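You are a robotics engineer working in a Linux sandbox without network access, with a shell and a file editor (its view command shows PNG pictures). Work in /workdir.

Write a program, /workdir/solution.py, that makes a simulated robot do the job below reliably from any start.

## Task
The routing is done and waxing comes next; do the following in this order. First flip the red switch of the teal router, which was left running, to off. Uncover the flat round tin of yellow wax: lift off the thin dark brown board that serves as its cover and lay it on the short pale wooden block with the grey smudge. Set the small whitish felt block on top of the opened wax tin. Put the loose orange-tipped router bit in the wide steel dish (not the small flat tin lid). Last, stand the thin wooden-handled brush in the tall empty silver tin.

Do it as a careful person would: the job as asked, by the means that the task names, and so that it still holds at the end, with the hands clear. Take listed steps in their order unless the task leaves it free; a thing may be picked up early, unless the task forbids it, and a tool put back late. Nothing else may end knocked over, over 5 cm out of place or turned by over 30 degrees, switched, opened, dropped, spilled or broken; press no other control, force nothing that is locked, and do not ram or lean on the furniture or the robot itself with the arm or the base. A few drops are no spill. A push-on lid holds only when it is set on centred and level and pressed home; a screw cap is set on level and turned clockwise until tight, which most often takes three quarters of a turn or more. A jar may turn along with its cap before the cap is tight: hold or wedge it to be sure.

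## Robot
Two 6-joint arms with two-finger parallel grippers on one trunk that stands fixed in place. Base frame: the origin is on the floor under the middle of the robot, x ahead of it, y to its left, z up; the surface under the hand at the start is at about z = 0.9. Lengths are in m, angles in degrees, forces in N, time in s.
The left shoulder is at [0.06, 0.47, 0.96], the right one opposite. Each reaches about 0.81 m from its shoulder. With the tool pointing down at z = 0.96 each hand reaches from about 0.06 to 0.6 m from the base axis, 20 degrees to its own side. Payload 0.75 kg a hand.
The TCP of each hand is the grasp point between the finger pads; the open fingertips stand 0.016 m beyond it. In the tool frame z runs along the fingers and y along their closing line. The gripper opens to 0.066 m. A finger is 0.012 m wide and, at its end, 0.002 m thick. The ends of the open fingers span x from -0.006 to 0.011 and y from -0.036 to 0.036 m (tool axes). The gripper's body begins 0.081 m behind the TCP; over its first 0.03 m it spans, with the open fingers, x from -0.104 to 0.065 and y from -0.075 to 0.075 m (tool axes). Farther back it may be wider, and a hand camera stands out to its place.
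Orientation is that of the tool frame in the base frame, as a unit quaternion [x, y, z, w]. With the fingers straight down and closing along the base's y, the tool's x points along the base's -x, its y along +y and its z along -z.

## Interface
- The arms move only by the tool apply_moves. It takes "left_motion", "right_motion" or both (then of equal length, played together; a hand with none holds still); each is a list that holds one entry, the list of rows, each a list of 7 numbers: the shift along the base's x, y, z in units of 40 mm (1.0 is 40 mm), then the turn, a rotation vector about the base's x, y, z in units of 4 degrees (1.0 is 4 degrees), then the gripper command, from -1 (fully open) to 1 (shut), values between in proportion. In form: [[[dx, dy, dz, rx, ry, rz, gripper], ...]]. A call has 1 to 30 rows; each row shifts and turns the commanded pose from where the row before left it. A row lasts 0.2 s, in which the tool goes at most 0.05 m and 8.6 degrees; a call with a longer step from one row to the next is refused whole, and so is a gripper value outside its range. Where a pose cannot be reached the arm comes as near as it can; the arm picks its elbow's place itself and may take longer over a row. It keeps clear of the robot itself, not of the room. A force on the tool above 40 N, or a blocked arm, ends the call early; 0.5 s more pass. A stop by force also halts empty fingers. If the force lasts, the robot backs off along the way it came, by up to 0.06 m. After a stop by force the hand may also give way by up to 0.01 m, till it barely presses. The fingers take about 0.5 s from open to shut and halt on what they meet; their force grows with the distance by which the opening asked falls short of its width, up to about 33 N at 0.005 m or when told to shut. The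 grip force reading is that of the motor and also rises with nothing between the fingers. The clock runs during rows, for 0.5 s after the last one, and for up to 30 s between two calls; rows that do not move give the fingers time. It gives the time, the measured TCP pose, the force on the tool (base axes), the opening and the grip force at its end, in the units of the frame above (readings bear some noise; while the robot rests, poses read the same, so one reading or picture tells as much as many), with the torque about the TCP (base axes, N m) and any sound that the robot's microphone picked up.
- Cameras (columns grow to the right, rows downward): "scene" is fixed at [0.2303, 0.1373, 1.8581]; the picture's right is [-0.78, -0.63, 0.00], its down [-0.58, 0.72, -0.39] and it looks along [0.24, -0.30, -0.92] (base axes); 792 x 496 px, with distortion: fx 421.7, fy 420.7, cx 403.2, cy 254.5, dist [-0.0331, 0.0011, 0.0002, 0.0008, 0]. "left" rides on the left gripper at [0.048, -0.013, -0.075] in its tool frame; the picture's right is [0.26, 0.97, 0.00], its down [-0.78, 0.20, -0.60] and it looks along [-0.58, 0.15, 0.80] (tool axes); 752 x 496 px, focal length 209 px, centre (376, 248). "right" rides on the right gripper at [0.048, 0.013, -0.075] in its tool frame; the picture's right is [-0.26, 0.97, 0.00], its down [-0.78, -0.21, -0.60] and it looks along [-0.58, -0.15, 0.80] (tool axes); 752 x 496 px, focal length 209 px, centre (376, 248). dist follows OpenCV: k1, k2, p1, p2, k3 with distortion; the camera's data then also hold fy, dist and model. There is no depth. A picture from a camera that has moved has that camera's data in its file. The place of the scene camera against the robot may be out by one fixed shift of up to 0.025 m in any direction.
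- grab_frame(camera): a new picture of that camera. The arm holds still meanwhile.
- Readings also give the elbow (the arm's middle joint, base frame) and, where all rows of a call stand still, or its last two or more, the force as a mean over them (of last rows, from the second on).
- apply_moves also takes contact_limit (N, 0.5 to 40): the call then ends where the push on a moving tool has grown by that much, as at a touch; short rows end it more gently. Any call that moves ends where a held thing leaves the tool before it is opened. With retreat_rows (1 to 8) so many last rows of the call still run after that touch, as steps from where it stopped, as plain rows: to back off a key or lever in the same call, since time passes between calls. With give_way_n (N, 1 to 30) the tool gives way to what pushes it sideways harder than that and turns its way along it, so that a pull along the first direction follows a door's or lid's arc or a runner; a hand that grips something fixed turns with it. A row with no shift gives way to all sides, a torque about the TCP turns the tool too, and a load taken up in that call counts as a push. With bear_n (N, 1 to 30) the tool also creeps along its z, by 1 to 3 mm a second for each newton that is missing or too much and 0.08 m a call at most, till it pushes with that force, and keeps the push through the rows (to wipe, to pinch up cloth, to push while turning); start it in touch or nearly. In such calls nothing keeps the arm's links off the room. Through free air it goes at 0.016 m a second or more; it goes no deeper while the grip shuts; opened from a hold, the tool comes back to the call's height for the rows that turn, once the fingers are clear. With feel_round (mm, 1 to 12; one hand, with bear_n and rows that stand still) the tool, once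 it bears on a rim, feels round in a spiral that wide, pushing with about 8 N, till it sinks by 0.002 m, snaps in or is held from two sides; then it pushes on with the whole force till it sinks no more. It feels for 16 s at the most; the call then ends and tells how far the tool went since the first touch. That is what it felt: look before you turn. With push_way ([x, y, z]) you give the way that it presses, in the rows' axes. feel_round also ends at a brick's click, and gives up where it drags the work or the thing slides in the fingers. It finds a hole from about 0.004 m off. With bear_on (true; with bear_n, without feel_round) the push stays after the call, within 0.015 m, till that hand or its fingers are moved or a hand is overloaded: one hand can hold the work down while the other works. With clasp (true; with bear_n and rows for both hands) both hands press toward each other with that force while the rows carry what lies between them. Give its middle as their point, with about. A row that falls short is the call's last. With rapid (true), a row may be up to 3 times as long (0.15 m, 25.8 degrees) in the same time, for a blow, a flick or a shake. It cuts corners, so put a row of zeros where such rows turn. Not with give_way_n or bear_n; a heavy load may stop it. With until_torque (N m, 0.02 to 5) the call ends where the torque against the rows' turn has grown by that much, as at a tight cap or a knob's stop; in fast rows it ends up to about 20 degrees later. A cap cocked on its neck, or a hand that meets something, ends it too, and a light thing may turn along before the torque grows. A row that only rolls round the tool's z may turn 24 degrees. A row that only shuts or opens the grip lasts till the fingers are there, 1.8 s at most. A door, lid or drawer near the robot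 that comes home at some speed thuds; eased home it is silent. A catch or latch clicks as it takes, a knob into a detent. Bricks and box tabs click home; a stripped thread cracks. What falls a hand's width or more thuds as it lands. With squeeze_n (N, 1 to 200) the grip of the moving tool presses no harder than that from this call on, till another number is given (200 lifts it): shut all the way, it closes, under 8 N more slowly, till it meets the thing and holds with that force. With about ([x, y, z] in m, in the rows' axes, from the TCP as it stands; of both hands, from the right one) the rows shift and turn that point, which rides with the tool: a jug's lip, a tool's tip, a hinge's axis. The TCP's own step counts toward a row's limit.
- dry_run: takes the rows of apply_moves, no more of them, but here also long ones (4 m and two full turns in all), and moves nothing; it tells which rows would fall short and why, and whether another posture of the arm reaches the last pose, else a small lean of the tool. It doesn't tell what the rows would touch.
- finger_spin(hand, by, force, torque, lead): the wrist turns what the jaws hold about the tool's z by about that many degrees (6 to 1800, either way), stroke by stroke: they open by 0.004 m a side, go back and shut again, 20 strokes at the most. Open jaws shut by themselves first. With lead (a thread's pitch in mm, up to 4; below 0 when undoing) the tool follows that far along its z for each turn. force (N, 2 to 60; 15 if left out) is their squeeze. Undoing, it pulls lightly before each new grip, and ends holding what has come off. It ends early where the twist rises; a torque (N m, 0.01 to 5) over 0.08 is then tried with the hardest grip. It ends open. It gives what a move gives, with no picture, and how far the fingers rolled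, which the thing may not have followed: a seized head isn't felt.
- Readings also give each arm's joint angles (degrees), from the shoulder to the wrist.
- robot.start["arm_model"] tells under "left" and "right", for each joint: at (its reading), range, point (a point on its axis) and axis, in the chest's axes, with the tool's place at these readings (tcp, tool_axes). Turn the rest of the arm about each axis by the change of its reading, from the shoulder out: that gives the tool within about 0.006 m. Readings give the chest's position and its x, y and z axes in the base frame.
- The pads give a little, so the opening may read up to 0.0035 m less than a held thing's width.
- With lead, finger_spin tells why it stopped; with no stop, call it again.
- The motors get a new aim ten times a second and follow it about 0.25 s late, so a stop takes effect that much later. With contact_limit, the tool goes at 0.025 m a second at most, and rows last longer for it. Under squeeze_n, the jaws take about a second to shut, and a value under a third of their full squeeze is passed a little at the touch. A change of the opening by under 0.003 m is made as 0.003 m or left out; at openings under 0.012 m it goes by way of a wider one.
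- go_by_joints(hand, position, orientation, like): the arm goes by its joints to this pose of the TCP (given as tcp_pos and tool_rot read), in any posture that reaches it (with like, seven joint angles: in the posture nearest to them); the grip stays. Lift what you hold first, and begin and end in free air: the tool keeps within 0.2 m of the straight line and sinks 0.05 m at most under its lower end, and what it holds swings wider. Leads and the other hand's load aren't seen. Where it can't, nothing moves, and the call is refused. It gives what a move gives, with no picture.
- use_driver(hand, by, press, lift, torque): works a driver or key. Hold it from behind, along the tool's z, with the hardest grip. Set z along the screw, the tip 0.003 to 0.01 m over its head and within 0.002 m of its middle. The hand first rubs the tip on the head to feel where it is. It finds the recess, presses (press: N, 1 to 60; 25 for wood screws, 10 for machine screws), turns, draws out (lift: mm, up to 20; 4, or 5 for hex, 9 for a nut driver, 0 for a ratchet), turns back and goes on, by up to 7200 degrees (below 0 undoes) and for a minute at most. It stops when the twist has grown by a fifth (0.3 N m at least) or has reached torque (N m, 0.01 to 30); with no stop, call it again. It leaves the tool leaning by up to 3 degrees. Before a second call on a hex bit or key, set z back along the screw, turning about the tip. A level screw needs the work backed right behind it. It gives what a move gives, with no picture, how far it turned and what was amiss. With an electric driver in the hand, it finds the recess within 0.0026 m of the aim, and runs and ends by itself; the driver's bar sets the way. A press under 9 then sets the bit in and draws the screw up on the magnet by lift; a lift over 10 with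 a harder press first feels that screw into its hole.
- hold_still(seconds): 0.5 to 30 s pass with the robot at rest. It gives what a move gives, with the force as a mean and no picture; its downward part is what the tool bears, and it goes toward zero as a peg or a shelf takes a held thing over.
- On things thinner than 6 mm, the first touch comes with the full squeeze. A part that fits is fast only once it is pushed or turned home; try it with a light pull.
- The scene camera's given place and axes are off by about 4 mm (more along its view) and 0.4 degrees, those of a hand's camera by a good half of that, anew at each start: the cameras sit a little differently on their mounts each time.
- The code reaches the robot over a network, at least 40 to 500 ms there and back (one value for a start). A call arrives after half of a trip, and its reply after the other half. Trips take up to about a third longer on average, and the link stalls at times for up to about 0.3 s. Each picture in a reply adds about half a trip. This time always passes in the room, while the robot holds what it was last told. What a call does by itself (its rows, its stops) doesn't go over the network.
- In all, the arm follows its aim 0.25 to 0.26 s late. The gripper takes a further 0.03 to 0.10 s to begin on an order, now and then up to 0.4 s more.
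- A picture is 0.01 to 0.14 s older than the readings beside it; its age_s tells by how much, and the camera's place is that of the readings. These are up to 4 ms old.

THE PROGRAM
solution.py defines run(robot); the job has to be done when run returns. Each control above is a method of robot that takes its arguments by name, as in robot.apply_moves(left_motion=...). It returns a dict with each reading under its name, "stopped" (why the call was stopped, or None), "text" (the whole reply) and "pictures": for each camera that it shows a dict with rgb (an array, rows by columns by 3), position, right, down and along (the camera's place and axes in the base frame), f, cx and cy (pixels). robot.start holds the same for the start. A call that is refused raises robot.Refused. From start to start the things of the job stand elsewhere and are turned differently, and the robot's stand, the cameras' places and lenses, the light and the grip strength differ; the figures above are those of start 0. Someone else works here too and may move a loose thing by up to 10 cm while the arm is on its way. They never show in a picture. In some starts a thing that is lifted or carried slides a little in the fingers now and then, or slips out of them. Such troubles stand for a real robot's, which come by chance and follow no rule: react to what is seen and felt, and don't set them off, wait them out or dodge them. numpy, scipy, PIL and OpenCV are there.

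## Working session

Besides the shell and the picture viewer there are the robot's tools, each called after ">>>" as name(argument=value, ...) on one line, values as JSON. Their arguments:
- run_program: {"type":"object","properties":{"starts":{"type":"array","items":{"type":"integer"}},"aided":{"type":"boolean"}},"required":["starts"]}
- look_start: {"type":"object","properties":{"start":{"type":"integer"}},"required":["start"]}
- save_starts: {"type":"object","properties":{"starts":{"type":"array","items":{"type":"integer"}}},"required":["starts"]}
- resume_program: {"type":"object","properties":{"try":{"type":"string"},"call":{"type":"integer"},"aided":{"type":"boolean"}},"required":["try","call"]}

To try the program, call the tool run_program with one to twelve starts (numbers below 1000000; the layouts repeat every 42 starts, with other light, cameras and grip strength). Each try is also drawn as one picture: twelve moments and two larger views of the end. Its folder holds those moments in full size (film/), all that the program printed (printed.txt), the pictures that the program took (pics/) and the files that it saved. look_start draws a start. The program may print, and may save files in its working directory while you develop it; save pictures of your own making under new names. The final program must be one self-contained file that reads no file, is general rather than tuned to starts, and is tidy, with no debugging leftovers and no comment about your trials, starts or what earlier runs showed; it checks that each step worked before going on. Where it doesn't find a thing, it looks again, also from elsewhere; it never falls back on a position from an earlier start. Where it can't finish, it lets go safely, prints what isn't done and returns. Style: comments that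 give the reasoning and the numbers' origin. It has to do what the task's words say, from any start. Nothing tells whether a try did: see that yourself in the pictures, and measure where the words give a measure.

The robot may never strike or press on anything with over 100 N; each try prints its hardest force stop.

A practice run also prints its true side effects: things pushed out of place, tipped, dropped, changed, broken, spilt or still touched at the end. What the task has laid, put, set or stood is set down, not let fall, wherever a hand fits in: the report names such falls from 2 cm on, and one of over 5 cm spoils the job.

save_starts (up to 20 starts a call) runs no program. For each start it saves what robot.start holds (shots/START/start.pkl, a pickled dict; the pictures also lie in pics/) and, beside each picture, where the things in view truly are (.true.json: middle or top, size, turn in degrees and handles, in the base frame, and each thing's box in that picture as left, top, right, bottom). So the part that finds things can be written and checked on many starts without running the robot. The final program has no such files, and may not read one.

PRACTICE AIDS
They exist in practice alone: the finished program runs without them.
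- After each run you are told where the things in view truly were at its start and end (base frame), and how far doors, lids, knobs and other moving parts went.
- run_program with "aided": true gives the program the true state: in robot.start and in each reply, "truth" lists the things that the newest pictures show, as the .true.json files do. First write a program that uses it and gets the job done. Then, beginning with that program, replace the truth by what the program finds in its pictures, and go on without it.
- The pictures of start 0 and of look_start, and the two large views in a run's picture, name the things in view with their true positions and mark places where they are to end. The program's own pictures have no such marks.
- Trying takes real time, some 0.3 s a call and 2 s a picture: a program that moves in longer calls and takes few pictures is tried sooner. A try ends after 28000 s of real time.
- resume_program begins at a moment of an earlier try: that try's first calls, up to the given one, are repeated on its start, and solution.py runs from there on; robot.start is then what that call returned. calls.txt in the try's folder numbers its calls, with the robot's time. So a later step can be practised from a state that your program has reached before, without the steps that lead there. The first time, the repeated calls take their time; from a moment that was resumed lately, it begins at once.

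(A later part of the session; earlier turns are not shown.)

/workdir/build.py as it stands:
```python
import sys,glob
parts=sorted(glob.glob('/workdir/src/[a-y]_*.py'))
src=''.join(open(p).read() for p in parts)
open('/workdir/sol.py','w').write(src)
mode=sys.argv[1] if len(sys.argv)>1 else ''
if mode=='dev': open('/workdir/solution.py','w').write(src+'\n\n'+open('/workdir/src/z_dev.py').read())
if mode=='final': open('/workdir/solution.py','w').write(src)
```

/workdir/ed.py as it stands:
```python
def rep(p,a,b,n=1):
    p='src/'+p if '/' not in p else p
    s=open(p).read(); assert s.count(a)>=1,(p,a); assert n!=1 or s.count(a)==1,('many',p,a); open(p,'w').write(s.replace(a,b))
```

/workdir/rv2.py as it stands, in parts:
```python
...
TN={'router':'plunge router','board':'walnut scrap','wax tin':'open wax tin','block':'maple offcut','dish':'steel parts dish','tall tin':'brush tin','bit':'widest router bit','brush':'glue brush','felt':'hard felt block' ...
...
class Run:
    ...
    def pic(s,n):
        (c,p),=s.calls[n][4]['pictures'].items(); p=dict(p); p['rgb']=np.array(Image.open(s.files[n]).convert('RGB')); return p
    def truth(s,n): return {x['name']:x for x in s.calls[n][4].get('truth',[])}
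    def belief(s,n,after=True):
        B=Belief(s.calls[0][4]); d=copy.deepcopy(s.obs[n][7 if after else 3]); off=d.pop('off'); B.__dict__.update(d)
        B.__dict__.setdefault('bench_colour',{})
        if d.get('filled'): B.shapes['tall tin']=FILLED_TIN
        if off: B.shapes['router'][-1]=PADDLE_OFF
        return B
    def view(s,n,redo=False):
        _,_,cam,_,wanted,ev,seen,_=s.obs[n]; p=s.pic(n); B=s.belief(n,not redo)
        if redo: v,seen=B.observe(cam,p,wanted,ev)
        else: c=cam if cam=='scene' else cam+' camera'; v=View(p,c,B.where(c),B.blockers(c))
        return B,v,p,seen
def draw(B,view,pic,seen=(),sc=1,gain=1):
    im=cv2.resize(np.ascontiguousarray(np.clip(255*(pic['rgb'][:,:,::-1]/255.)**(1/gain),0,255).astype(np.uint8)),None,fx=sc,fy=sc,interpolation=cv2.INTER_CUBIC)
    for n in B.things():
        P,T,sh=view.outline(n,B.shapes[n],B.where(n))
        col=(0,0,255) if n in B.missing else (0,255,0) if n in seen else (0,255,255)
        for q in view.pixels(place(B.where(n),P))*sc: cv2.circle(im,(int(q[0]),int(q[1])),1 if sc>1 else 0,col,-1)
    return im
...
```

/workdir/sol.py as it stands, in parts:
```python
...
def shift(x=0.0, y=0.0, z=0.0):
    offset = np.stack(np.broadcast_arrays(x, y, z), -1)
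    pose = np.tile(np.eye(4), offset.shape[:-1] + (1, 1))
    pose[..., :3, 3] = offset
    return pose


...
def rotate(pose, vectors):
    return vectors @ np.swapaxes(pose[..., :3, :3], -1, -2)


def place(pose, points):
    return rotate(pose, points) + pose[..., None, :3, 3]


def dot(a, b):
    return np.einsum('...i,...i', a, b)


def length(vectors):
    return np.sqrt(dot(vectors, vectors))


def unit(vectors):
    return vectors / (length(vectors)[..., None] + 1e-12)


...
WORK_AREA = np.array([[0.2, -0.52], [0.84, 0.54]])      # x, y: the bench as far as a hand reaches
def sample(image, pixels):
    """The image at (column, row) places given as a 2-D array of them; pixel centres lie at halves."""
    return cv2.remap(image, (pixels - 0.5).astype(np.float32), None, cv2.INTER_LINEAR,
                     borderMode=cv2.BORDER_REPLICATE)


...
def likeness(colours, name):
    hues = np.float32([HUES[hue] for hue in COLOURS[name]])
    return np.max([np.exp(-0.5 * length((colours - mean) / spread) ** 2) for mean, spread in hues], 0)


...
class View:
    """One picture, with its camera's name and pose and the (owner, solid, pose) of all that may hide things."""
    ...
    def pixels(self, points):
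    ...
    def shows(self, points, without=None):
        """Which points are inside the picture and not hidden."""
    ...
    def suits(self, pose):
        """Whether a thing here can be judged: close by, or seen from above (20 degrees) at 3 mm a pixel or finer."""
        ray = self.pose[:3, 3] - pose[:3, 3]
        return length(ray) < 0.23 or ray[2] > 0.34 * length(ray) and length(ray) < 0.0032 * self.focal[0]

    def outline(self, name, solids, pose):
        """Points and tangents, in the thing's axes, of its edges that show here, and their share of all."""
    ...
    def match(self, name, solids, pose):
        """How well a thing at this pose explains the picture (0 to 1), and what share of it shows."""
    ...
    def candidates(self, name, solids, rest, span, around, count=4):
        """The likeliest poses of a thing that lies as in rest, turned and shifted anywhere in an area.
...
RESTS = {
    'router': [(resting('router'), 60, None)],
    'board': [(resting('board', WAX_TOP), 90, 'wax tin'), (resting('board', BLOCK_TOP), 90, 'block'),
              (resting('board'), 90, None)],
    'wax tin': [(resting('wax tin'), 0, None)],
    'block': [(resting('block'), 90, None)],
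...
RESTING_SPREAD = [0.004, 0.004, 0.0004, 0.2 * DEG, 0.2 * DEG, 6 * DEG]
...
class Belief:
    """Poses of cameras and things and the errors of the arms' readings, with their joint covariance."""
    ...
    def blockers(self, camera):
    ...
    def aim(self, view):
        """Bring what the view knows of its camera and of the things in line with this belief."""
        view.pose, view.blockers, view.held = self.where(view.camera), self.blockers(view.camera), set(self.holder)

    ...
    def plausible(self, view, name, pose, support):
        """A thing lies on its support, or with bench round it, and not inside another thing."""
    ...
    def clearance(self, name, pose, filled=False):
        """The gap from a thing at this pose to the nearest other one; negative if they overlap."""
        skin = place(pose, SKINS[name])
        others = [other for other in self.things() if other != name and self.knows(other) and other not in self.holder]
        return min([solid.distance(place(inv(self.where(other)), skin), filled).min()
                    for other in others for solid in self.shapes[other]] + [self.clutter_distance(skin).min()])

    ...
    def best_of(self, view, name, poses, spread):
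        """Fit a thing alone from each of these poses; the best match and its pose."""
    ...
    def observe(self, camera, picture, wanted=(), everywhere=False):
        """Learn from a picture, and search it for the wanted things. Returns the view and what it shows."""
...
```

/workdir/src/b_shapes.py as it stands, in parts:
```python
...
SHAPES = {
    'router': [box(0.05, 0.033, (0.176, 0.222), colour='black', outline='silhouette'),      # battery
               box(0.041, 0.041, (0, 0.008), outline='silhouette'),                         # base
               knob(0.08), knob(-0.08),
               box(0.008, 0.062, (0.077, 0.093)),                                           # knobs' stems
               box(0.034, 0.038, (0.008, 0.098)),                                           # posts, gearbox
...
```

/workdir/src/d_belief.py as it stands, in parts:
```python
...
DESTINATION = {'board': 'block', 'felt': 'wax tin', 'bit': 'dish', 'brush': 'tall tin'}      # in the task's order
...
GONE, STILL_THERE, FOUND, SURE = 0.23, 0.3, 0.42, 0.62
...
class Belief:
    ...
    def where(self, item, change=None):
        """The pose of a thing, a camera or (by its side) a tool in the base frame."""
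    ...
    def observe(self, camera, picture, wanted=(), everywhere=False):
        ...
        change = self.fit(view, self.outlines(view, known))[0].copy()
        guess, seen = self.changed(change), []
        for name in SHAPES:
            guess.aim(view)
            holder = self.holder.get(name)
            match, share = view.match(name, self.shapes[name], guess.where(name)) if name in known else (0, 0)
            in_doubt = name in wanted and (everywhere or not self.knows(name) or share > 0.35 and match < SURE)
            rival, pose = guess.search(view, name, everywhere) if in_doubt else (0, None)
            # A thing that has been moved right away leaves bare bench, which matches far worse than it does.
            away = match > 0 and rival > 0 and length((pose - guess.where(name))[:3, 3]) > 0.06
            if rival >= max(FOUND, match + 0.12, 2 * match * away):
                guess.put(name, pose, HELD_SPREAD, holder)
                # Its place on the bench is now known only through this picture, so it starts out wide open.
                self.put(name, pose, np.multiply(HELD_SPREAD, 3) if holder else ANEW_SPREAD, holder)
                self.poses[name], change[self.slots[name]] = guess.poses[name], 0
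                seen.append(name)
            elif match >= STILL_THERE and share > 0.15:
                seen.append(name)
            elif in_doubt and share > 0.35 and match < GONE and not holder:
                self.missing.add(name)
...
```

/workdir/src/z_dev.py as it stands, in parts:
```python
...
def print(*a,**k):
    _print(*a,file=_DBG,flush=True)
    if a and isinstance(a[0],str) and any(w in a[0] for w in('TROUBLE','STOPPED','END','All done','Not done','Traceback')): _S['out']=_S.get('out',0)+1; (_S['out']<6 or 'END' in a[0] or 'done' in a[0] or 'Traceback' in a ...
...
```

```bash
cd /workdir && export OMP_NUM_THREADS=1 && (timeout 560 python3 sr.py '021_*,017_*,016_*' brush > o1.txt 2>&1 &  timeout 560 python3 sr.py '021_*,017_*' board,felt,bit > o2.txt 2>&1; wait); grep -v start227 o1.txt | cut -c1-200 | tail -40; cut -c1-200 o2.txt | tail -30
```

```text
brush 181 xy old [ 2.3  3.7  5.9 22.4 25.6] new [1.6 2.4 3.3 4.2 5.9] z old [ 1.6  4.7 32.4] new [2.2 4.8 7. ]
017_start100 42 scene board old [-1.  1.  1.] new [-0.  1.  0.] [('board', True, False, [0.38, 0.6]), ('block', False, True, [0.02, 0.74])]
017_start100 45 left board old [1. 1. 1.] new [1. 1. 1.] [('board', True, False, [0.75, 0.87]), ('block', False, True, [0.0, 0.0])]
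017_start103 43 scene board old [-1. -0.  3.] new [-1.  3.  3.] [('board', True, False, [0.92, 0.65]), ('block', False, True, [0.05, 0.67])]
017_start103 45 left board old [-2. -0.  1.] new [-2.  3.  1.] [('board', True, False, [0.93, 0.7]), ('block', False, True, [0.0, 0.0])]
017_start93 44 scene board old [-0.  0.  2.] new [-0.  0.  2.] [('board', True, False, [0.83, 0.41]), ('block', False, True, [0.46, 0.54])]
017_start93 47 left board old [-1.  0.  1.] new [-1.  0.  1.] [('board', True, False, [0.8, 0.86]), ('block', False, True, [0.0, 0.0])]
017_start93 51 scene board old [-0.  0.  2.] new [-0.  0.  2.] [('board', True, False, [0.83, 0.42]), ('block', False, True, [0.01, 0.54])]
017_start93 53 left board old [-1.  1.  3.] new [-1.  1.  3.] [('board', True, False, [0.8, 0.86]), ('block', False, True, [0.0, 0.0])]
017_start96 57 scene board old [-3. -4.  1.] new [-2. -4.  1.] [('board', True, False, [0.77, 0.41]), ('block', False, True, [0.14, 0.44])]
017_start96 59 left board old [-3. -4.  3.] new [-3. -4.  2.] [('board', True, False, [0.74, 0.76]), ('block', False, True, [0.0, 0.0])]
017_start96 72 scene board old [-3. -4.  2.] new [-3. -4.  2.] [('board', True, False, [0.82, 0.49]), ('block', False, True, [0.13, 0.45])]
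021_start226 42 scene board old [ 1. -3. -0.] new [ 0. -4. -1.] [('board', True, False, [0.39, 0.44]), ('block', False, True, [0.44, 0.57])]
021_start226 45 left board old [ 3. -2.  1.] new [ 1. -3.  0.] [('board', True, False, [0.79, 1.0]), ('block', False, True, [0.54, 0.07])]
021_start229 43 scene board old [ 15. -28.   1.] new [ 15. -28.   2.] [('board', True, False, [0.93, 0.61]), ('block', True, False, [0.53, 0.57])]
021_start229 46 left board old [ 20. -21.   1.] new [ 21. -22.   2.] [('board', True, False, [0.91, 0.72]), ('block', True, False, [0.37, 0.4])]
021_start229 49 left board old [ 20. -20.   1.] new [ 21. -21.   1.] [('board', True, False, [0.93, 0.72]), ('block', False, False, [0.13, 0.48])]
021_start229 50 scene board old [ -0. -15.   2.] new [ 18. -28.   2.] [('board', True, False, [0.93, 0.62]), ('block', True, False, [0.5, 0.67])]
021_start229 53 left board old [  1. -12.   1.] new [ 19. -27.   1.] [('board', True, False, [0.91, 0.72]), ('block', True, False, [0.4, 0.41])]
021_start229 57 left board old [ -0. -10.   2.] new [ 19. -27.   1.] [('board', True, False, [0.92, 0.72]), ('block', False, False, [0.17, 0.46])]
021_start232 43 left board old [-0. -0.  1.] new [-0. -0.  1.] [('board', True, False, [0.87, 1.0]), ('block', False, True, [0.01, 0.39])]
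021_start232 44 scene board old [-0. -1.  0.] new [-0. -1.  0.] [('board', True, False, [0.84, 0.46]), ('block', False, True, [0.07, 0.41])]
021_start232 47 left board old [-0. -1.  1.] new [-0. -1.  1.] [('board', True, False, [0.85, 1.0]), ('block', False, True, [0.76, 0.42])]
board 99 xy old [ 1.1  2.6  4.8 16.2 31.5] new [ 1.1  2.7  5.  31.7 33.6] z old [1.3 2.5 4. ] new [1.2 2.2 4.5]
felt 60 xy old [1.6 2.1 2.6 2.8 4.1] new [1.6 2.1 2.5 2.7 3.9] z old [1.7 3.9 5.9] new [1.4 3.  4.1]
bit 69 xy old [2.  3.3 4.4 5.7 5.9] new [1.8 3.2 4.2 4.8 6. ] z old [ 3.2  7.  12.6] new [ 2.6  6.6 13.2]
```

```bash
cd /workdir && export OMP_NUM_THREADS=1 && ./dd 021.229 28 66 "board block" ; python3 rv2.py 021.229:42,43,46,49,50,57 crop block; python3 - <<'EOF'
from rv2 import *
R=Run('021.229')
for n in (26,27,28,39,40,41,42,43,46,50,57,62,64):
    t=R.truth(n).get('maple offcut')
    if t: print(n,t['centre'],t['yaw'])
EOF
```

```text
 28 t71 look left 0.1s board 0.88/0.7 mv1 e[-2 0 1]
 29 reach x1 miss 1.8 [-1. -1.2 0.2]
 30 shut 49.0
 31 reach x1 miss 1.4 [ 0.6 1. -0.2]
 32 reach x1 miss 2.2 [1.6 0.6 1.1]
 33 t80 look left 0.1s board 0.87/0.6 mv3 e[-2 1 3]
 33 leave left cost 0.5 az -39 tilt 23 q [ 9 41 54 13 65 146] into block leg [-15 12 58] 0.0s
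 35 t84 look left 0.2s board 0.90/0.6 mv8 e[-1 0 1] block 0.76/0.8 mv2 e[-1 0 0]
 35 leave left cost 0.6 az -38 tilt 28 q [ 8 38 62 16 57 144] into block leg [ 0 0 62] 0.0s
 37 t87 look left 0.2s board 0.93/0.6 mv2 e[-1 0 1] block? 0.00/0.0 mv0 e[-1 1 0]
 38 t87 look scene 0.6s board 0.95/0.6 mv2 e[0 0 2] block 0.57/0.6 mv1 e[0 0 0]
 38 leave left cost 0.3 az -37 tilt 28 q [ 8 37 63 16 56 144] into block leg [ 0 0 62] 0.0s
 39 reach x1 miss 2.0 [-0.5 1. -1.1]
 41 reach x2 miss 7.1 [ 2.5 -0.3 5.9]
 42 t94 look left 0.2s board 0.92/0.6 mv2 e[-1 0 1] block? 0.35/0.1 mv0 e[0 0 0]
 43 t94 look scene 0.7s board 0.94/0.6 mv1 e[-1 0 1] block 0.53/0.6 mv34 e[-16 28 0]
 44 reach x1 miss 2.3 [-1.3 0.9 -1.4]
 46 t100 look left 0.6s board 0.92/0.6 mv1 e[-1 0 2] block 0.37/0.4 mv10 e[-20 21 0]
 46 leave left cost 1.3 az -37 tilt 28 q [ 8 37 62 16 57 144] into block leg [ 0 0 62] 0.0s
 47 reach x1 miss 1.4 [0.3 0.3 1.1]
 48 reach x1 miss 1.4 [-0.4 0.4 -0.9]
 49 t106 look left 0.6s board 0.93/0.6 mv2 e[-1 1 1] block?! 0.13/0.4 mv0 e[-20 21 0]
 50 t106 look scene 0.6s board 0.94/0.6 mv0 e[-1 0 2] block 0.55/0.6 mv22 e[ 0 15 0]
 51 reach x1 miss 4.3 [1.3 1.8 2.9]
 53 t112 look left 0.2s board 0.92/0.6 mv1 e[-1 0 1] block 0.70/0.2 mv3 e[-2 13 0]
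 53 leave left cost 0.6 az -38 tilt 28 q [ 7 37 63 17 57 142] into block leg [ 0 0 62] 0.0s
 54 reach x1 miss 3.0 [-1. -1.8 -1.3]
 56 reach x2 miss 2.8 [-0.6 0.4 -2.5]
 57 t119 look left 0.2s board 0.92/0.6 mv0 e[-1 0 2] block 0.69/0.3 mv3 e[-1 10 0]
 58 reach x1 miss 4.1 [ 1.2 -1.1 3.5]
 60 reach x1 miss 1.7 [-0.6 0.7 -0.7]
 61 t125 look left 0.2s board 0.91/0.8 mv2 e[-1 1 1]
 63 t131 look scene 0.7s block 0.51/0.8 mv0 e[ 1 12 0]
 63 pick felt left cost 1.8 az -77 tilt 32 q [ 28 30 80 31 52 -64] into wax tin leg [ 0 0 62] 0.3s
 65 t137 look left 0.2s
 65 pick felt left cost 2.0 az -77 tilt 32 q [ 28 30 80 30 52 -63] into wax tin leg [ 0 0 62] 0.2s
 66 reach x1 miss 2.0 [ 1.1 -0.9 0.7]
26 [0.694, 0.306, 0.91] 142.0
27 [0.694, 0.306, 0.91] 142.0
28 [0.694, 0.306, 0.91] 142.0
39 [0.694, 0.306, 0.91] 142.0
40 [0.694, 0.306, 0.91] 142.0
41 [0.694, 0.306, 0.91] 142.0
42 [0.694, 0.306, 0.91] 142.0
43 [0.694, 0.306, 0.91] 142.0
46 [0.694, 0.306, 0.91] 142.0
50 [0.694, 0.306, 0.91] 142.0
57 [0.694, 0.306, 0.91] 142.0
62 [0.693, 0.305, 0.91] 143.0
64 [0.693, 0.305, 0.91] 143.0
```

View /workdir/v/a.png

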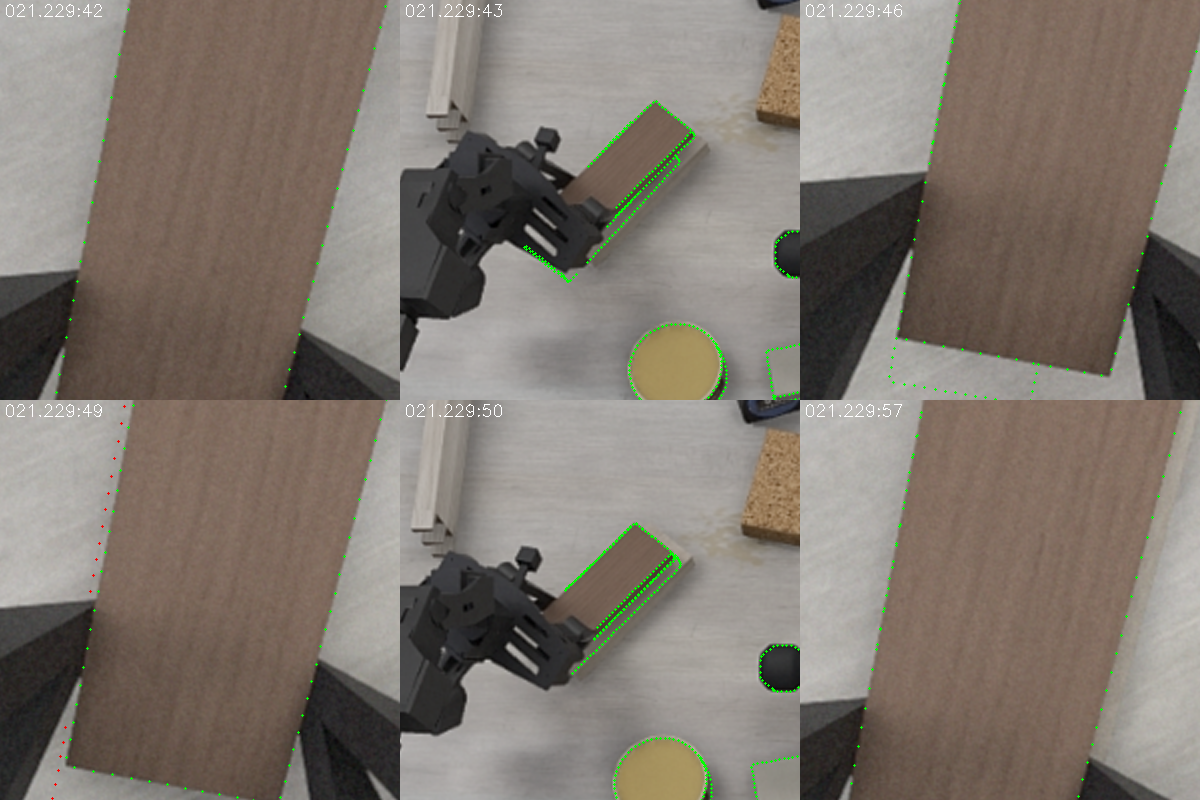

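```bash
cd /workdir && export OMP_NUM_THREADS=1 && python3 - <<'EOF'
from ed import rep
rep('d_belief.py','''            # A thing that has been moved right away leaves bare bench, which matches far worse than it does.
            away = match > 0 and rival > 0 and length((pose - guess.where(name))[:3, 3]) > 0.06
            if rival >= max(FOUND, match + 0.12, 2 * match * away):
''','''            # A thing that has been moved leaves bare bench, which matches far worse than it does. That is
            # asked of a find far off, and of one under a load, whose edges and the hand's may pass for its own.
            covered = any(DESTINATION.get(load) == name for load in self.holder)
            suspect = covered or match > 0 and rival > 0 and length((pose - guess.where(name))[:3, 3]) > 0.06
            if rival >= max(FOUND, match + 0.12, 2 * match * suspect):
''')
EOF
python3 build.py; (timeout 560 python3 sr.py '021_*,017_*,016_*' board > o1.txt 2>&1 &  timeout 560 python3 sr.py '015_*,014_*,013_*' board,brush > o2.txt 2>&1; wait); grep -v "False, True" o1.txt | cut -c1-200 | tail -20; grep -v "False, True" o2.txt | cut -c1-200 | tail -30
```

```text
021_start229 43 scene board old [ 15. -28.   1.] new [ 15. -28.   2.] [('board', True, False, [0.93, 0.61]), ('block', True, False, [0.53, 0.57])]
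021_start229 46 left board old [ 20. -21.   1.] new [ 21. -22.   2.] [('board', True, False, [0.91, 0.72]), ('block', True, False, [0.37, 0.4])]
021_start229 49 left board old [ 20. -20.   1.] new [ 21. -21.   1.] [('board', True, False, [0.93, 0.72]), ('block', False, False, [0.13, 0.48])]
021_start229 50 scene board old [ -0. -15.   2.] new [ 18. -28.   2.] [('board', True, False, [0.93, 0.62]), ('block', True, False, [0.5, 0.67])]
021_start229 53 left board old [  1. -12.   1.] new [ 19. -27.   1.] [('board', True, False, [0.91, 0.72]), ('block', True, False, [0.4, 0.41])]
021_start229 57 left board old [ -0. -10.   2.] new [ 19. -27.   1.] [('board', True, False, [0.92, 0.72]), ('block', False, False, [0.17, 0.46])]
board 125 xy old [ 1.   1.8  4.5 13.3 31.5] new [ 0.9  1.9  4.7 30.6 33.6] z old [1.1 2.3 4. ] new [1.1 2.2 4.5]
014_start33 181 right brush old [-1.  3. -1.] new [10. -6.  4.] [('brush', False, False, [0.39, 0.65]), ('tall tin', True, False, [0.58, 0.54])]
014_start33 182 scene brush old [ 0. -0.  2.] new [11.  4. -2.] [('brush', True, False, [0.34, 0.8]), ('tall tin', True, False, [0.76, 0.57])]
014_start33 185 right brush old [1. 2. 1.] new [12.  4. -4.] [('brush', False, False, [0.22, 0.72]), ('tall tin', False, False, [0.26, 0.37])]
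014_start33 186 scene brush old [ 1.  1. -1.] new [13.  5. -4.] [('brush', False, False, [0.16, 0.72]), ('tall tin', True, False, [0.62, 0.46])]
014_start34 218 right brush old [ 5.  9. -8.] new [ 4.  7. -8.] [('brush', True, False, [0.36, 0.34]), ('tall tin', True, False, [0.82, 0.23])]
015_start35 189 right brush old [ 19. -17.   7.] new [ 5. -7.  2.] [('brush', True, False, [0.34, 0.43]), ('tall tin', False, False, [0.67, 0.17])]
015_start35 190 scene brush old [ 19. -18.   7.] new [ 0. -1.  1.] [('brush', True, False, [0.3, 0.71]), ('tall tin', True, False, [0.72, 0.74])]
015_start35 192 right brush old [ 20. -19.   1.] new [-1.  0.  0.] [('brush', True, False, [0.37, 0.41]), ('tall tin', False, False, [0.69, 0.12])]
015_start35 193 scene brush old [ 21. -20.   1.] new [-4.  3. -1.] [('brush', True, False, [0.3, 0.57]), ('tall tin', True, False, [0.76, 0.46])]
015_start35 195 right brush old [ 19. -18.   0.] new [-8.  8.  1.] [('brush', True, False, [0.35, 0.41]), ('tall tin', False, False, [0.44, 0.11])]
015_start35 196 scene brush old [ 22. -20.   1.] new [-2. -0.  2.] [('brush', True, False, [0.3, 0.51]), ('tall tin', True, False, [0.74, 0.77])]
015_start38 246 right brush old [ 25. -17.  71.] new [ 19. -13.  53.] [('brush', True, False, [0.82, 0.41]), ('tall tin', False, False, [0.0, 0.0])]
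015_start38 247 scene brush old [ 23. -14.  71.] new [ 17. -11.  53.] [('brush', False, False, [0.12, 0.79]), ('tall tin', True, False, [0.73, 0.77])]
015_start38 279 right brush old [ 2. 23. -5.] new [ 4. 18.  6.] [('brush', True, False, [0.46, 0.5]), ('tall tin', True, False, [0.77, 0.23])]
015_start38 280 scene brush old [ 5. 24. -6.] new [ 4. 13.  6.] [('brush', False, False, [0.26, 1.0]), ('tall tin', True, False, [0.69, 1.0])]
015_start38 283 right brush old [ 6. 24.  2.] new [ 4. 13.  3.] [('brush', True, False, [0.45, 0.49]), ('tall tin', False, False, [0.48, 0.12])]
015_start38 284 scene brush old [ 5. 24.  2.] new [ 3. 14.  3.] [('brush', False, False, [0.19, 0.95]), ('tall tin', True, False, [0.54, 0.98])]
015_start39 56 scene board old [-13. -19.   1.] new [-0. -0.  0.] [('board', True, False, [0.88, 0.65]), ('block', False, False, [0.27, 0.45])]
015_start39 58 left board old [-13. -19.   0.] new [ 0. -0. -0.] [('board', True, False, [0.85, 0.8]), ('block', False, False, [0.55, 0.08])]
015_start39 62 scene board old [-19. -21.   1.] new [-2. -1.  1.] [('board', True, False, [0.85, 0.65]), ('block', False, False, [0.28, 0.46])]
board 63 xy old [ 1.1  1.7  2.3 24.1 90.2] new [ 1.   1.8  2.1  2.8 90.3] z old [0.8 2.9 3.7] new [0.4 2.  2.6]
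brush 92 xy old [ 2.   4.2 24.5 27.7 29.8] new [ 2.1  4.  11.9 15.4 23.1] z old [ 1.4  5.2 71.2] new [ 1.9  4.5 53.3]
```

```bash
cd /workdir && export OMP_NUM_THREADS=1 && cat > nb.py <<'EOF'
import sys
from rv2 import *
R=Run(sys.argv[1]); name=sys.argv[3]
for n in map(int,sys.argv[2].split(',')):
    B,v,p,seen=R.view(n); T=R.truth(n).get(TN[name])
    if not T: print(n,'not in truth'); continue
    c=np.array(T['centre']); off=np.mean([B.where(k)[:3,3]-R.truth(n)[TN[k]]['centre'] for k in('tall tin','felt','block','wax tin') if TN[k] in R.truth(n)],0)*[1,1,0]
    B.aim(v); pose=shift(*(c+off)[:2])@RESTS[name][0][0]
    print(n,v.camera,'true',c,'off',off*1e3,'suits',v.suits(pose),'match',np.round(v.match(name,SHAPES[name],pose),2),'best',B.best_of(v,name,[pose],RESTING_SPREAD)[0],'plaus',B.plausible(v,name,pose,None),'clear',round(B.clearance(name,pose,True),3))
    for q in v.candidates(name,SHAPES[name],*RESTS[name][0][:2],np.minimum(WORK_AREA,[.7,9])): print('    cand',q[:2,3]*1e3,B.plausible(v,name,q,None),round(B.best_of(v,name,[q],RESTING_SPREAD)[0],2))
EOF
python3 nb.py 021.223 3,5,8,10,13,16,19,22,25,28 bit; ./d 021.223 40 46 | cut -c1-200
```

```text
3 scene true [ 0.56 -0.04  0.93] off [ 3.69 -8.23  0.  ] suits True match [0.29 1.  ] best 0.31496035254628585 plaus True clear 0.027
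    cand [ 594. -444.] True 0.02
    cand [ 682. -476.] True 0.25
    cand [454.  26.] True 0.22
    cand [560. -52.] True 0.31
5 left camera true [ 0.56 -0.04  0.93] off [ 2.84  0.37 -0.  ] suits True match [0. 0.] best 0.0 plaus True clear 0.027
    cand [558. 458.] True 0.01
    cand [672. 232.] True 0.22
    cand [438.  72.] True 0.06
    cand [674. 202.] True 0.32
8 right camera true [ 0.56 -0.04  0.93] off [ 4.74  8.4  -0.  ] suits True match [0.72 0.49] best 0.6233365928129192 plaus True clear 0.027
    cand [ 558. -420.] True 0.01
    cand [ 654. -452.] True 0.06
    cand [ 420. -162.] False 0.01
    cand [568. -24.] True 0.61
10 scene true [ 0.56 -0.04  0.93] off [ 4.79  8.46 -0.  ] suits True match [0.28 1.  ] best 0.3151689374924607 plaus True clear 0.027
    cand [ 594. -426.] True 0.03
    cand [ 682. -456.] True 0.24
    cand [454.  44.] True 0.19
    cand [562. -36.] True 0.32
13 left camera true [ 0.56 -0.04  0.93] off [ 4.52  8.38 -0.  ] suits True match [0. 0.] best 0.0 plaus True clear 0.027
    cand [560. 464.] True 0.01
    cand [440.  78.] True 0.05
    cand [672. 238.] True 0.23
    cand [676. 210.] True 0.33
16 right camera true [ 0.56 -0.04  0.93] off [ 4.79  8.56 -0.  ] suits True match [0. 0.] best 0.0 plaus True clear 0.027
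    cand [ 558. -420.] True 0.01
    cand [ 422. -164.] False 0.02
    cand [ 656. -452.] True 0.07
    cand [440. -14.] True 0.06
19 left camera true [ 0.56 -0.04  0.93] off [ 4.82  5.07 -0.  ] suits True match [0.59 1.  ] best 0.6096009960031388 plaus True clear 0.027
    cand [574. -46.] True 0.23
    cand [ 696. -312.] True 0.16
    cand [ 540. -322.] True 0.02
    cand [430.  50.] True 0.06
22 right camera true [ 0.56 -0.04  0.93] off [ 4.31  2.9  -0.  ] suits True match [0. 0.] best 0.0 plaus True clear 0.028
    cand [432.  -2.] True 0.06
    cand [576. 368.] True 0.22
    cand [ 686. -178.] True 0.14
    cand [544. 360.] True 0.02
25 left camera true [ 0.56 -0.04  0.93] off [ 5.67  1.77 -0.  ] suits True match [0. 0.] best 0.0 plaus True clear 0.028
    cand [578. 462.] True 0.01
    cand [684. 248.] True 0.17
    cand [620. 470.] True 0.15
    cand [608. 458.] True 0.11
28 right camera true [ 0.56 -0.04  0.93] off [ 4.63  1.94 -0.  ] suits True match [0.52 0.85] best 0.6476948728579371 plaus True clear 0.028
    cand [ 574. -428.] True 0.01
    cand [564. -24.] True 0.29
    cand [ 600. -246.] True 0.15
    cand [ 634. -384.] True 0.01
 40 t119 look left 0.8s  router 0.61/1.0 mv1 e[6 2 1] wax tin 0.57/0.6 mv0 e[6 6 0] UNKNOWN ['bit']
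 43 t128 look right 0.7s  router 0.46/1.0 mv1 e board? 0.36/0.5 mv0 e[5 4 0] wax tin? 0.37/0.4 mv0 e[6 6 0] bit 0.54/1.0 mv99 e[6 3 0] 
 45 t134 look scene 0.6s  router 0.61/1.0 mv1 e wax tin 0.70/0.6 mv1 e[6 7 0] 
 45 flip  left cost 0.4 az 0 tilt 65 q [ 56  21  83 -69  53  -1] into None leg [ -4   0 -26] 0.0s
```

```bash
cd /workdir && export OMP_NUM_THREADS=1 && cat > nb2.py <<'EOF'
import sys
from rv2 import *
R=Run(sys.argv[1]); name=sys.argv[3]; ims=[]
for n in map(int,sys.argv[2].split(',')):
    B,v,p,seen=R.view(n); T=R.truth(n).get(TN[name])
    c=np.array(T['centre']); off=np.mean([B.where(k)[:3,3]-R.truth(n)[TN[k]]['centre'] for k in('tall tin','felt','block','wax tin') if TN[k] in R.truth(n)],0)*[1,1,0]
    B.aim(v); pose=shift(*(c+off)[:2])@RESTS[name][0][0]; m,pose=B.best_of(v,name,[pose],RESTING_SPREAD)
    q=v.pixels(pose[None,:3,3])[0]; h=40; im=cv2.getRectSubPix(np.ascontiguousarray(p['rgb'][:,:,::-1]),(2*h,2*h),(float(q[0]-.5),float(q[1]-.5)))
    im=cv2.resize(im,None,fx=5,fy=5,interpolation=cv2.INTER_CUBIC)
    P,_,_=v.outline(name,SHAPES[name],pose)
    for u in (v.pixels(place(pose,P))-q+h)*5: cv2.circle(im,(int(u[0]),int(u[1])),1,(0,255,0),-1)
    s=SHAPES[name][0]; col=sample(v.colours,v.pixels(place(pose,s.spots[0]))[None])[0]
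    print(n,m,np.median(col,0),col.std(0)); cv2.putText(im,'%d %.2f'%(n,m),(4,16),0,.55,(255,255,255),1); ims.append(im)
cv2.imwrite('v/a.png',np.hstack(ims))
EOF
python3 nb2.py 021.223 3,8,19,28 bit; python3 - <<'EOF'
from rv2 import *
R=Run('021.229'); B=R.belief(43,False); p=R.pic(43)
import sol
f=Belief.search
def s(B,v,n,e):
    r=f(B,v,n,e); print('search',n,r[0],v.match(n,B.shapes[n],B.where(n)),B.where(n)[:2,3],r[1][:2,3]); return r
Belief.search=s
print(B.where('block')[:2,3]); v,seen=B.observe('scene',p,('block',)); print(B.where('block')[:2,3],B.holder)
EOF
```

```text
3 0.31496035254628585 [-0.33  0.14  0.11] [0.19 0.05 0.05]
8 0.6233365928129192 [-1.1   0.23  0.2 ] [0.31 0.11 0.15]
19 0.6096009960031388 [-0.76  0.25  0.23] [0.31 0.08 0.14]
28 0.6476948728579371 [-0.88  0.3   0.35] [0.31 0.15 0.24]
[0.69 0.31]
search block 0.5217908129129022 (np.float64(0.0710337740444912), np.float64(0.5649717514124294)) [0.69 0.31] [0.68 0.33]
[0.68 0.33] {'left camera': 'left', 'right camera': 'right', 'board': 'left'}
```

View /workdir/v/a.png

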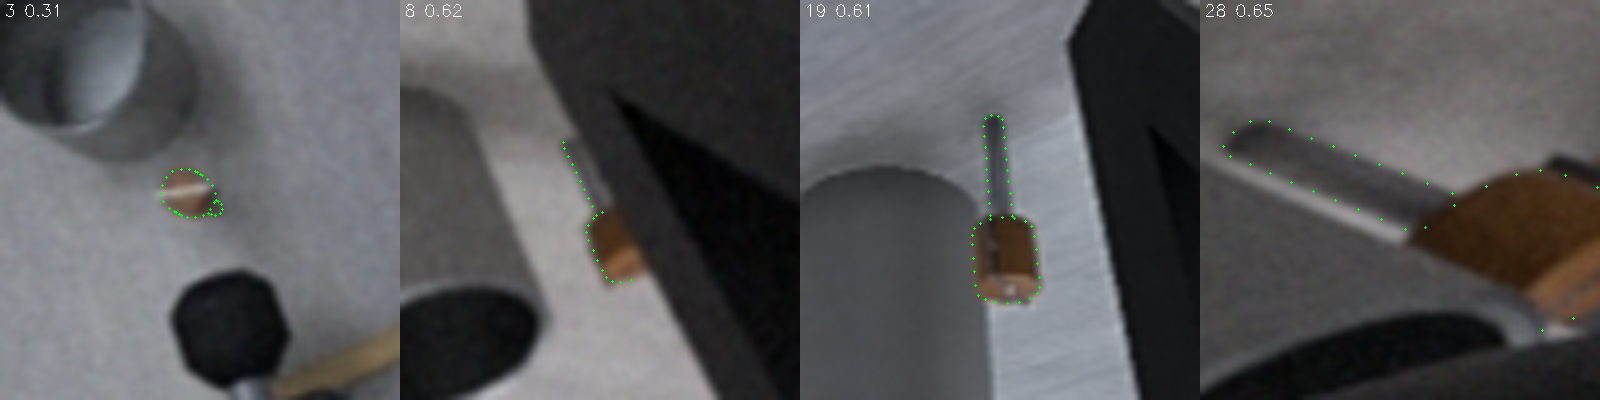

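```bash
cd /workdir && export OMP_NUM_THREADS=1 && python3 - <<'EOF'
from rv2 import *
R=Run('021.229'); ims=[]
for n in (38,43,50):
    B=R.belief(n,False); p=R.pic(n)
    if n==50: B.poses['block']=R.belief(43,False).poses['block']; B.missing.clear()
    v=View(p,'scene',B.where('scene'),B.blockers('scene'),B.bench_colour.get('scene')); B.aim(v)
    print(n,'prior',v.match('block',B.shapes['block'],B.where('block')))
    pose=B.where('block'); s=B.shapes['block'][0]
    pts,nr=place(pose,s.spots[0]),rotate(pose,s.spots[1]); lit=(dot(unit(v.pose[:3,3]-pts),nr)>.25)&(nr[:,2]>.6); pts=pts[lit][v.shows(pts[lit],without='block')]
    col=sample(v.colours,v.pixels(pts)[None])[0] if len(pts) else None
    print(len(pts),col, likeness(col,'maple') if len(pts) else '')
    im=draw(B,v,p,['block'],6,1.3)
    for q in v.pixels(pts)*6: cv2.circle(im,(int(q[0]),int(q[1])),2,(255,0,0),-1)
    c=(v.pixels(pose[None,:3,3])[0]*6).astype(int); ims.append(im[c[1]-250:c[1]+250,c[0]-250:c[0]+250])
cv2.imwrite('v/a.png',np.hstack(ims))
EOF
```

```text
38 prior (np.float64(0.5776672425038213), np.float64(0.632768361581921))
55 [[-0.15  0.03  0.04]
 [-0.13  0.03  0.04]
 [-0.14  0.03  0.04]
 [-0.14  0.03  0.04]
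 [-0.16  0.04  0.04]
 [-0.17  0.04  0.04]
 [-0.12  0.03  0.04]
 [-0.17  0.04  0.04]
 [-0.12  0.03  0.04]
 [-0.13  0.03  0.03]
 [-0.23  0.03  0.03]
 [-0.17  0.04  0.05]
 [-0.21  0.03  0.04]
 [-0.18  0.03  0.04]
 [-0.26  0.03  0.03]
 [-0.19  0.03  0.04]
 [-0.27  0.02  0.03]
 [-0.52  0.05  0.02]
 [-0.19  0.03  0.04]
 [-0.18  0.03  0.03]
 [-0.51  0.02 -0.01]
 [-0.61  0.02 -0.03]
 [-0.18  0.04  0.05]
 [-0.16  0.03  0.04]
 [-0.16  0.03  0.03]
 [-0.29  0.03  0.03]
 [-0.42  0.02  0.02]
 [-0.45  0.02  0.01]
 [-0.38  0.03  0.01]
 [-0.39  0.03  0.02]
 [-0.31  0.03  0.03]
 [-0.21  0.03  0.05]
 [-0.24  0.02  0.02]
 [-0.29  0.04  0.04]
 [-0.23  0.03  0.04]
 [-0.14  0.04  0.04]
 [-0.14  0.04  0.05]
 [-0.12  0.04  0.05]
 [-0.64  0.05 -0.  ]
 [-0.27  0.06  0.05]
 [-0.15  0.04  0.05]
 [-0.24  0.04  0.03]
 [-0.32  0.03  0.03]
 [-0.32  0.03  0.02]
 [-0.32  0.03  0.02]
 [-0.36  0.03  0.03]
 [-0.25  0.03  0.03]
 [-0.12  0.03  0.04]
 [-0.05  0.03  0.04]
 [-0.23  0.02  0.02]
 [-0.08  0.03  0.03]
 [-0.18  0.02  0.03]
 [-0.02  0.03  0.04]
 [-0.13  0.04  0.04]
 [-0.11  0.04  0.05]] [0.8  0.83 0.82 0.82 0.76 0.71 0.86 0.72 0.85 0.83 0.56 0.73 0.64 0.71 0.49 0.68 0.44 0.05 0.69 0.7  0.04 0.01 0.71 0.76 0.76 0.39 0.13 0.1  0.19 0.19 0.37 0.64 0.5  0.41 0.57 0.82 0.78 0.83 0.01 0.34 0.76 0.54 0.33
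 0.32 0.32 0.26 0.52 0.85 0.97 0.53 0.91 0.69 0.99 0.83 0.85]
43 prior (np.float64(0.07249665987598826), np.float64(0.6045197740112994))
11 [[-0.56  0.03  0.05]
 [-0.65  0.04  0.04]
 [-0.75  0.06  0.06]
 [-0.65  0.04  0.04]
 [-0.81  0.08  0.06]
 [-0.92  0.09  0.08]
 [-0.73  0.04  0.05]
 [-0.86  0.08  0.06]
 [-0.69  0.07  0.06]
 [-0.56  0.04  0.05]
 [-0.64  0.06  0.06]] [0.04 0.01 0.   0.01 0.   0.   0.   0.   0.   0.04 0.01]
50 prior (np.float64(0.044067002425254395), np.float64(0.6214689265536724))
9 [[-0.58  0.05  0.06]
 [-0.8   0.09  0.09]
 [-0.84  0.11  0.08]
 [-0.68  0.07  0.05]
 [-0.73  0.07  0.07]
 [-0.92  0.12  0.1 ]
 [-0.84  0.12  0.09]
 [-0.63  0.06  0.07]
 [-0.82  0.12  0.1 ]] [0.03 0.   0.   0.01 0.   0.   0.   0.01 0.  ]
```

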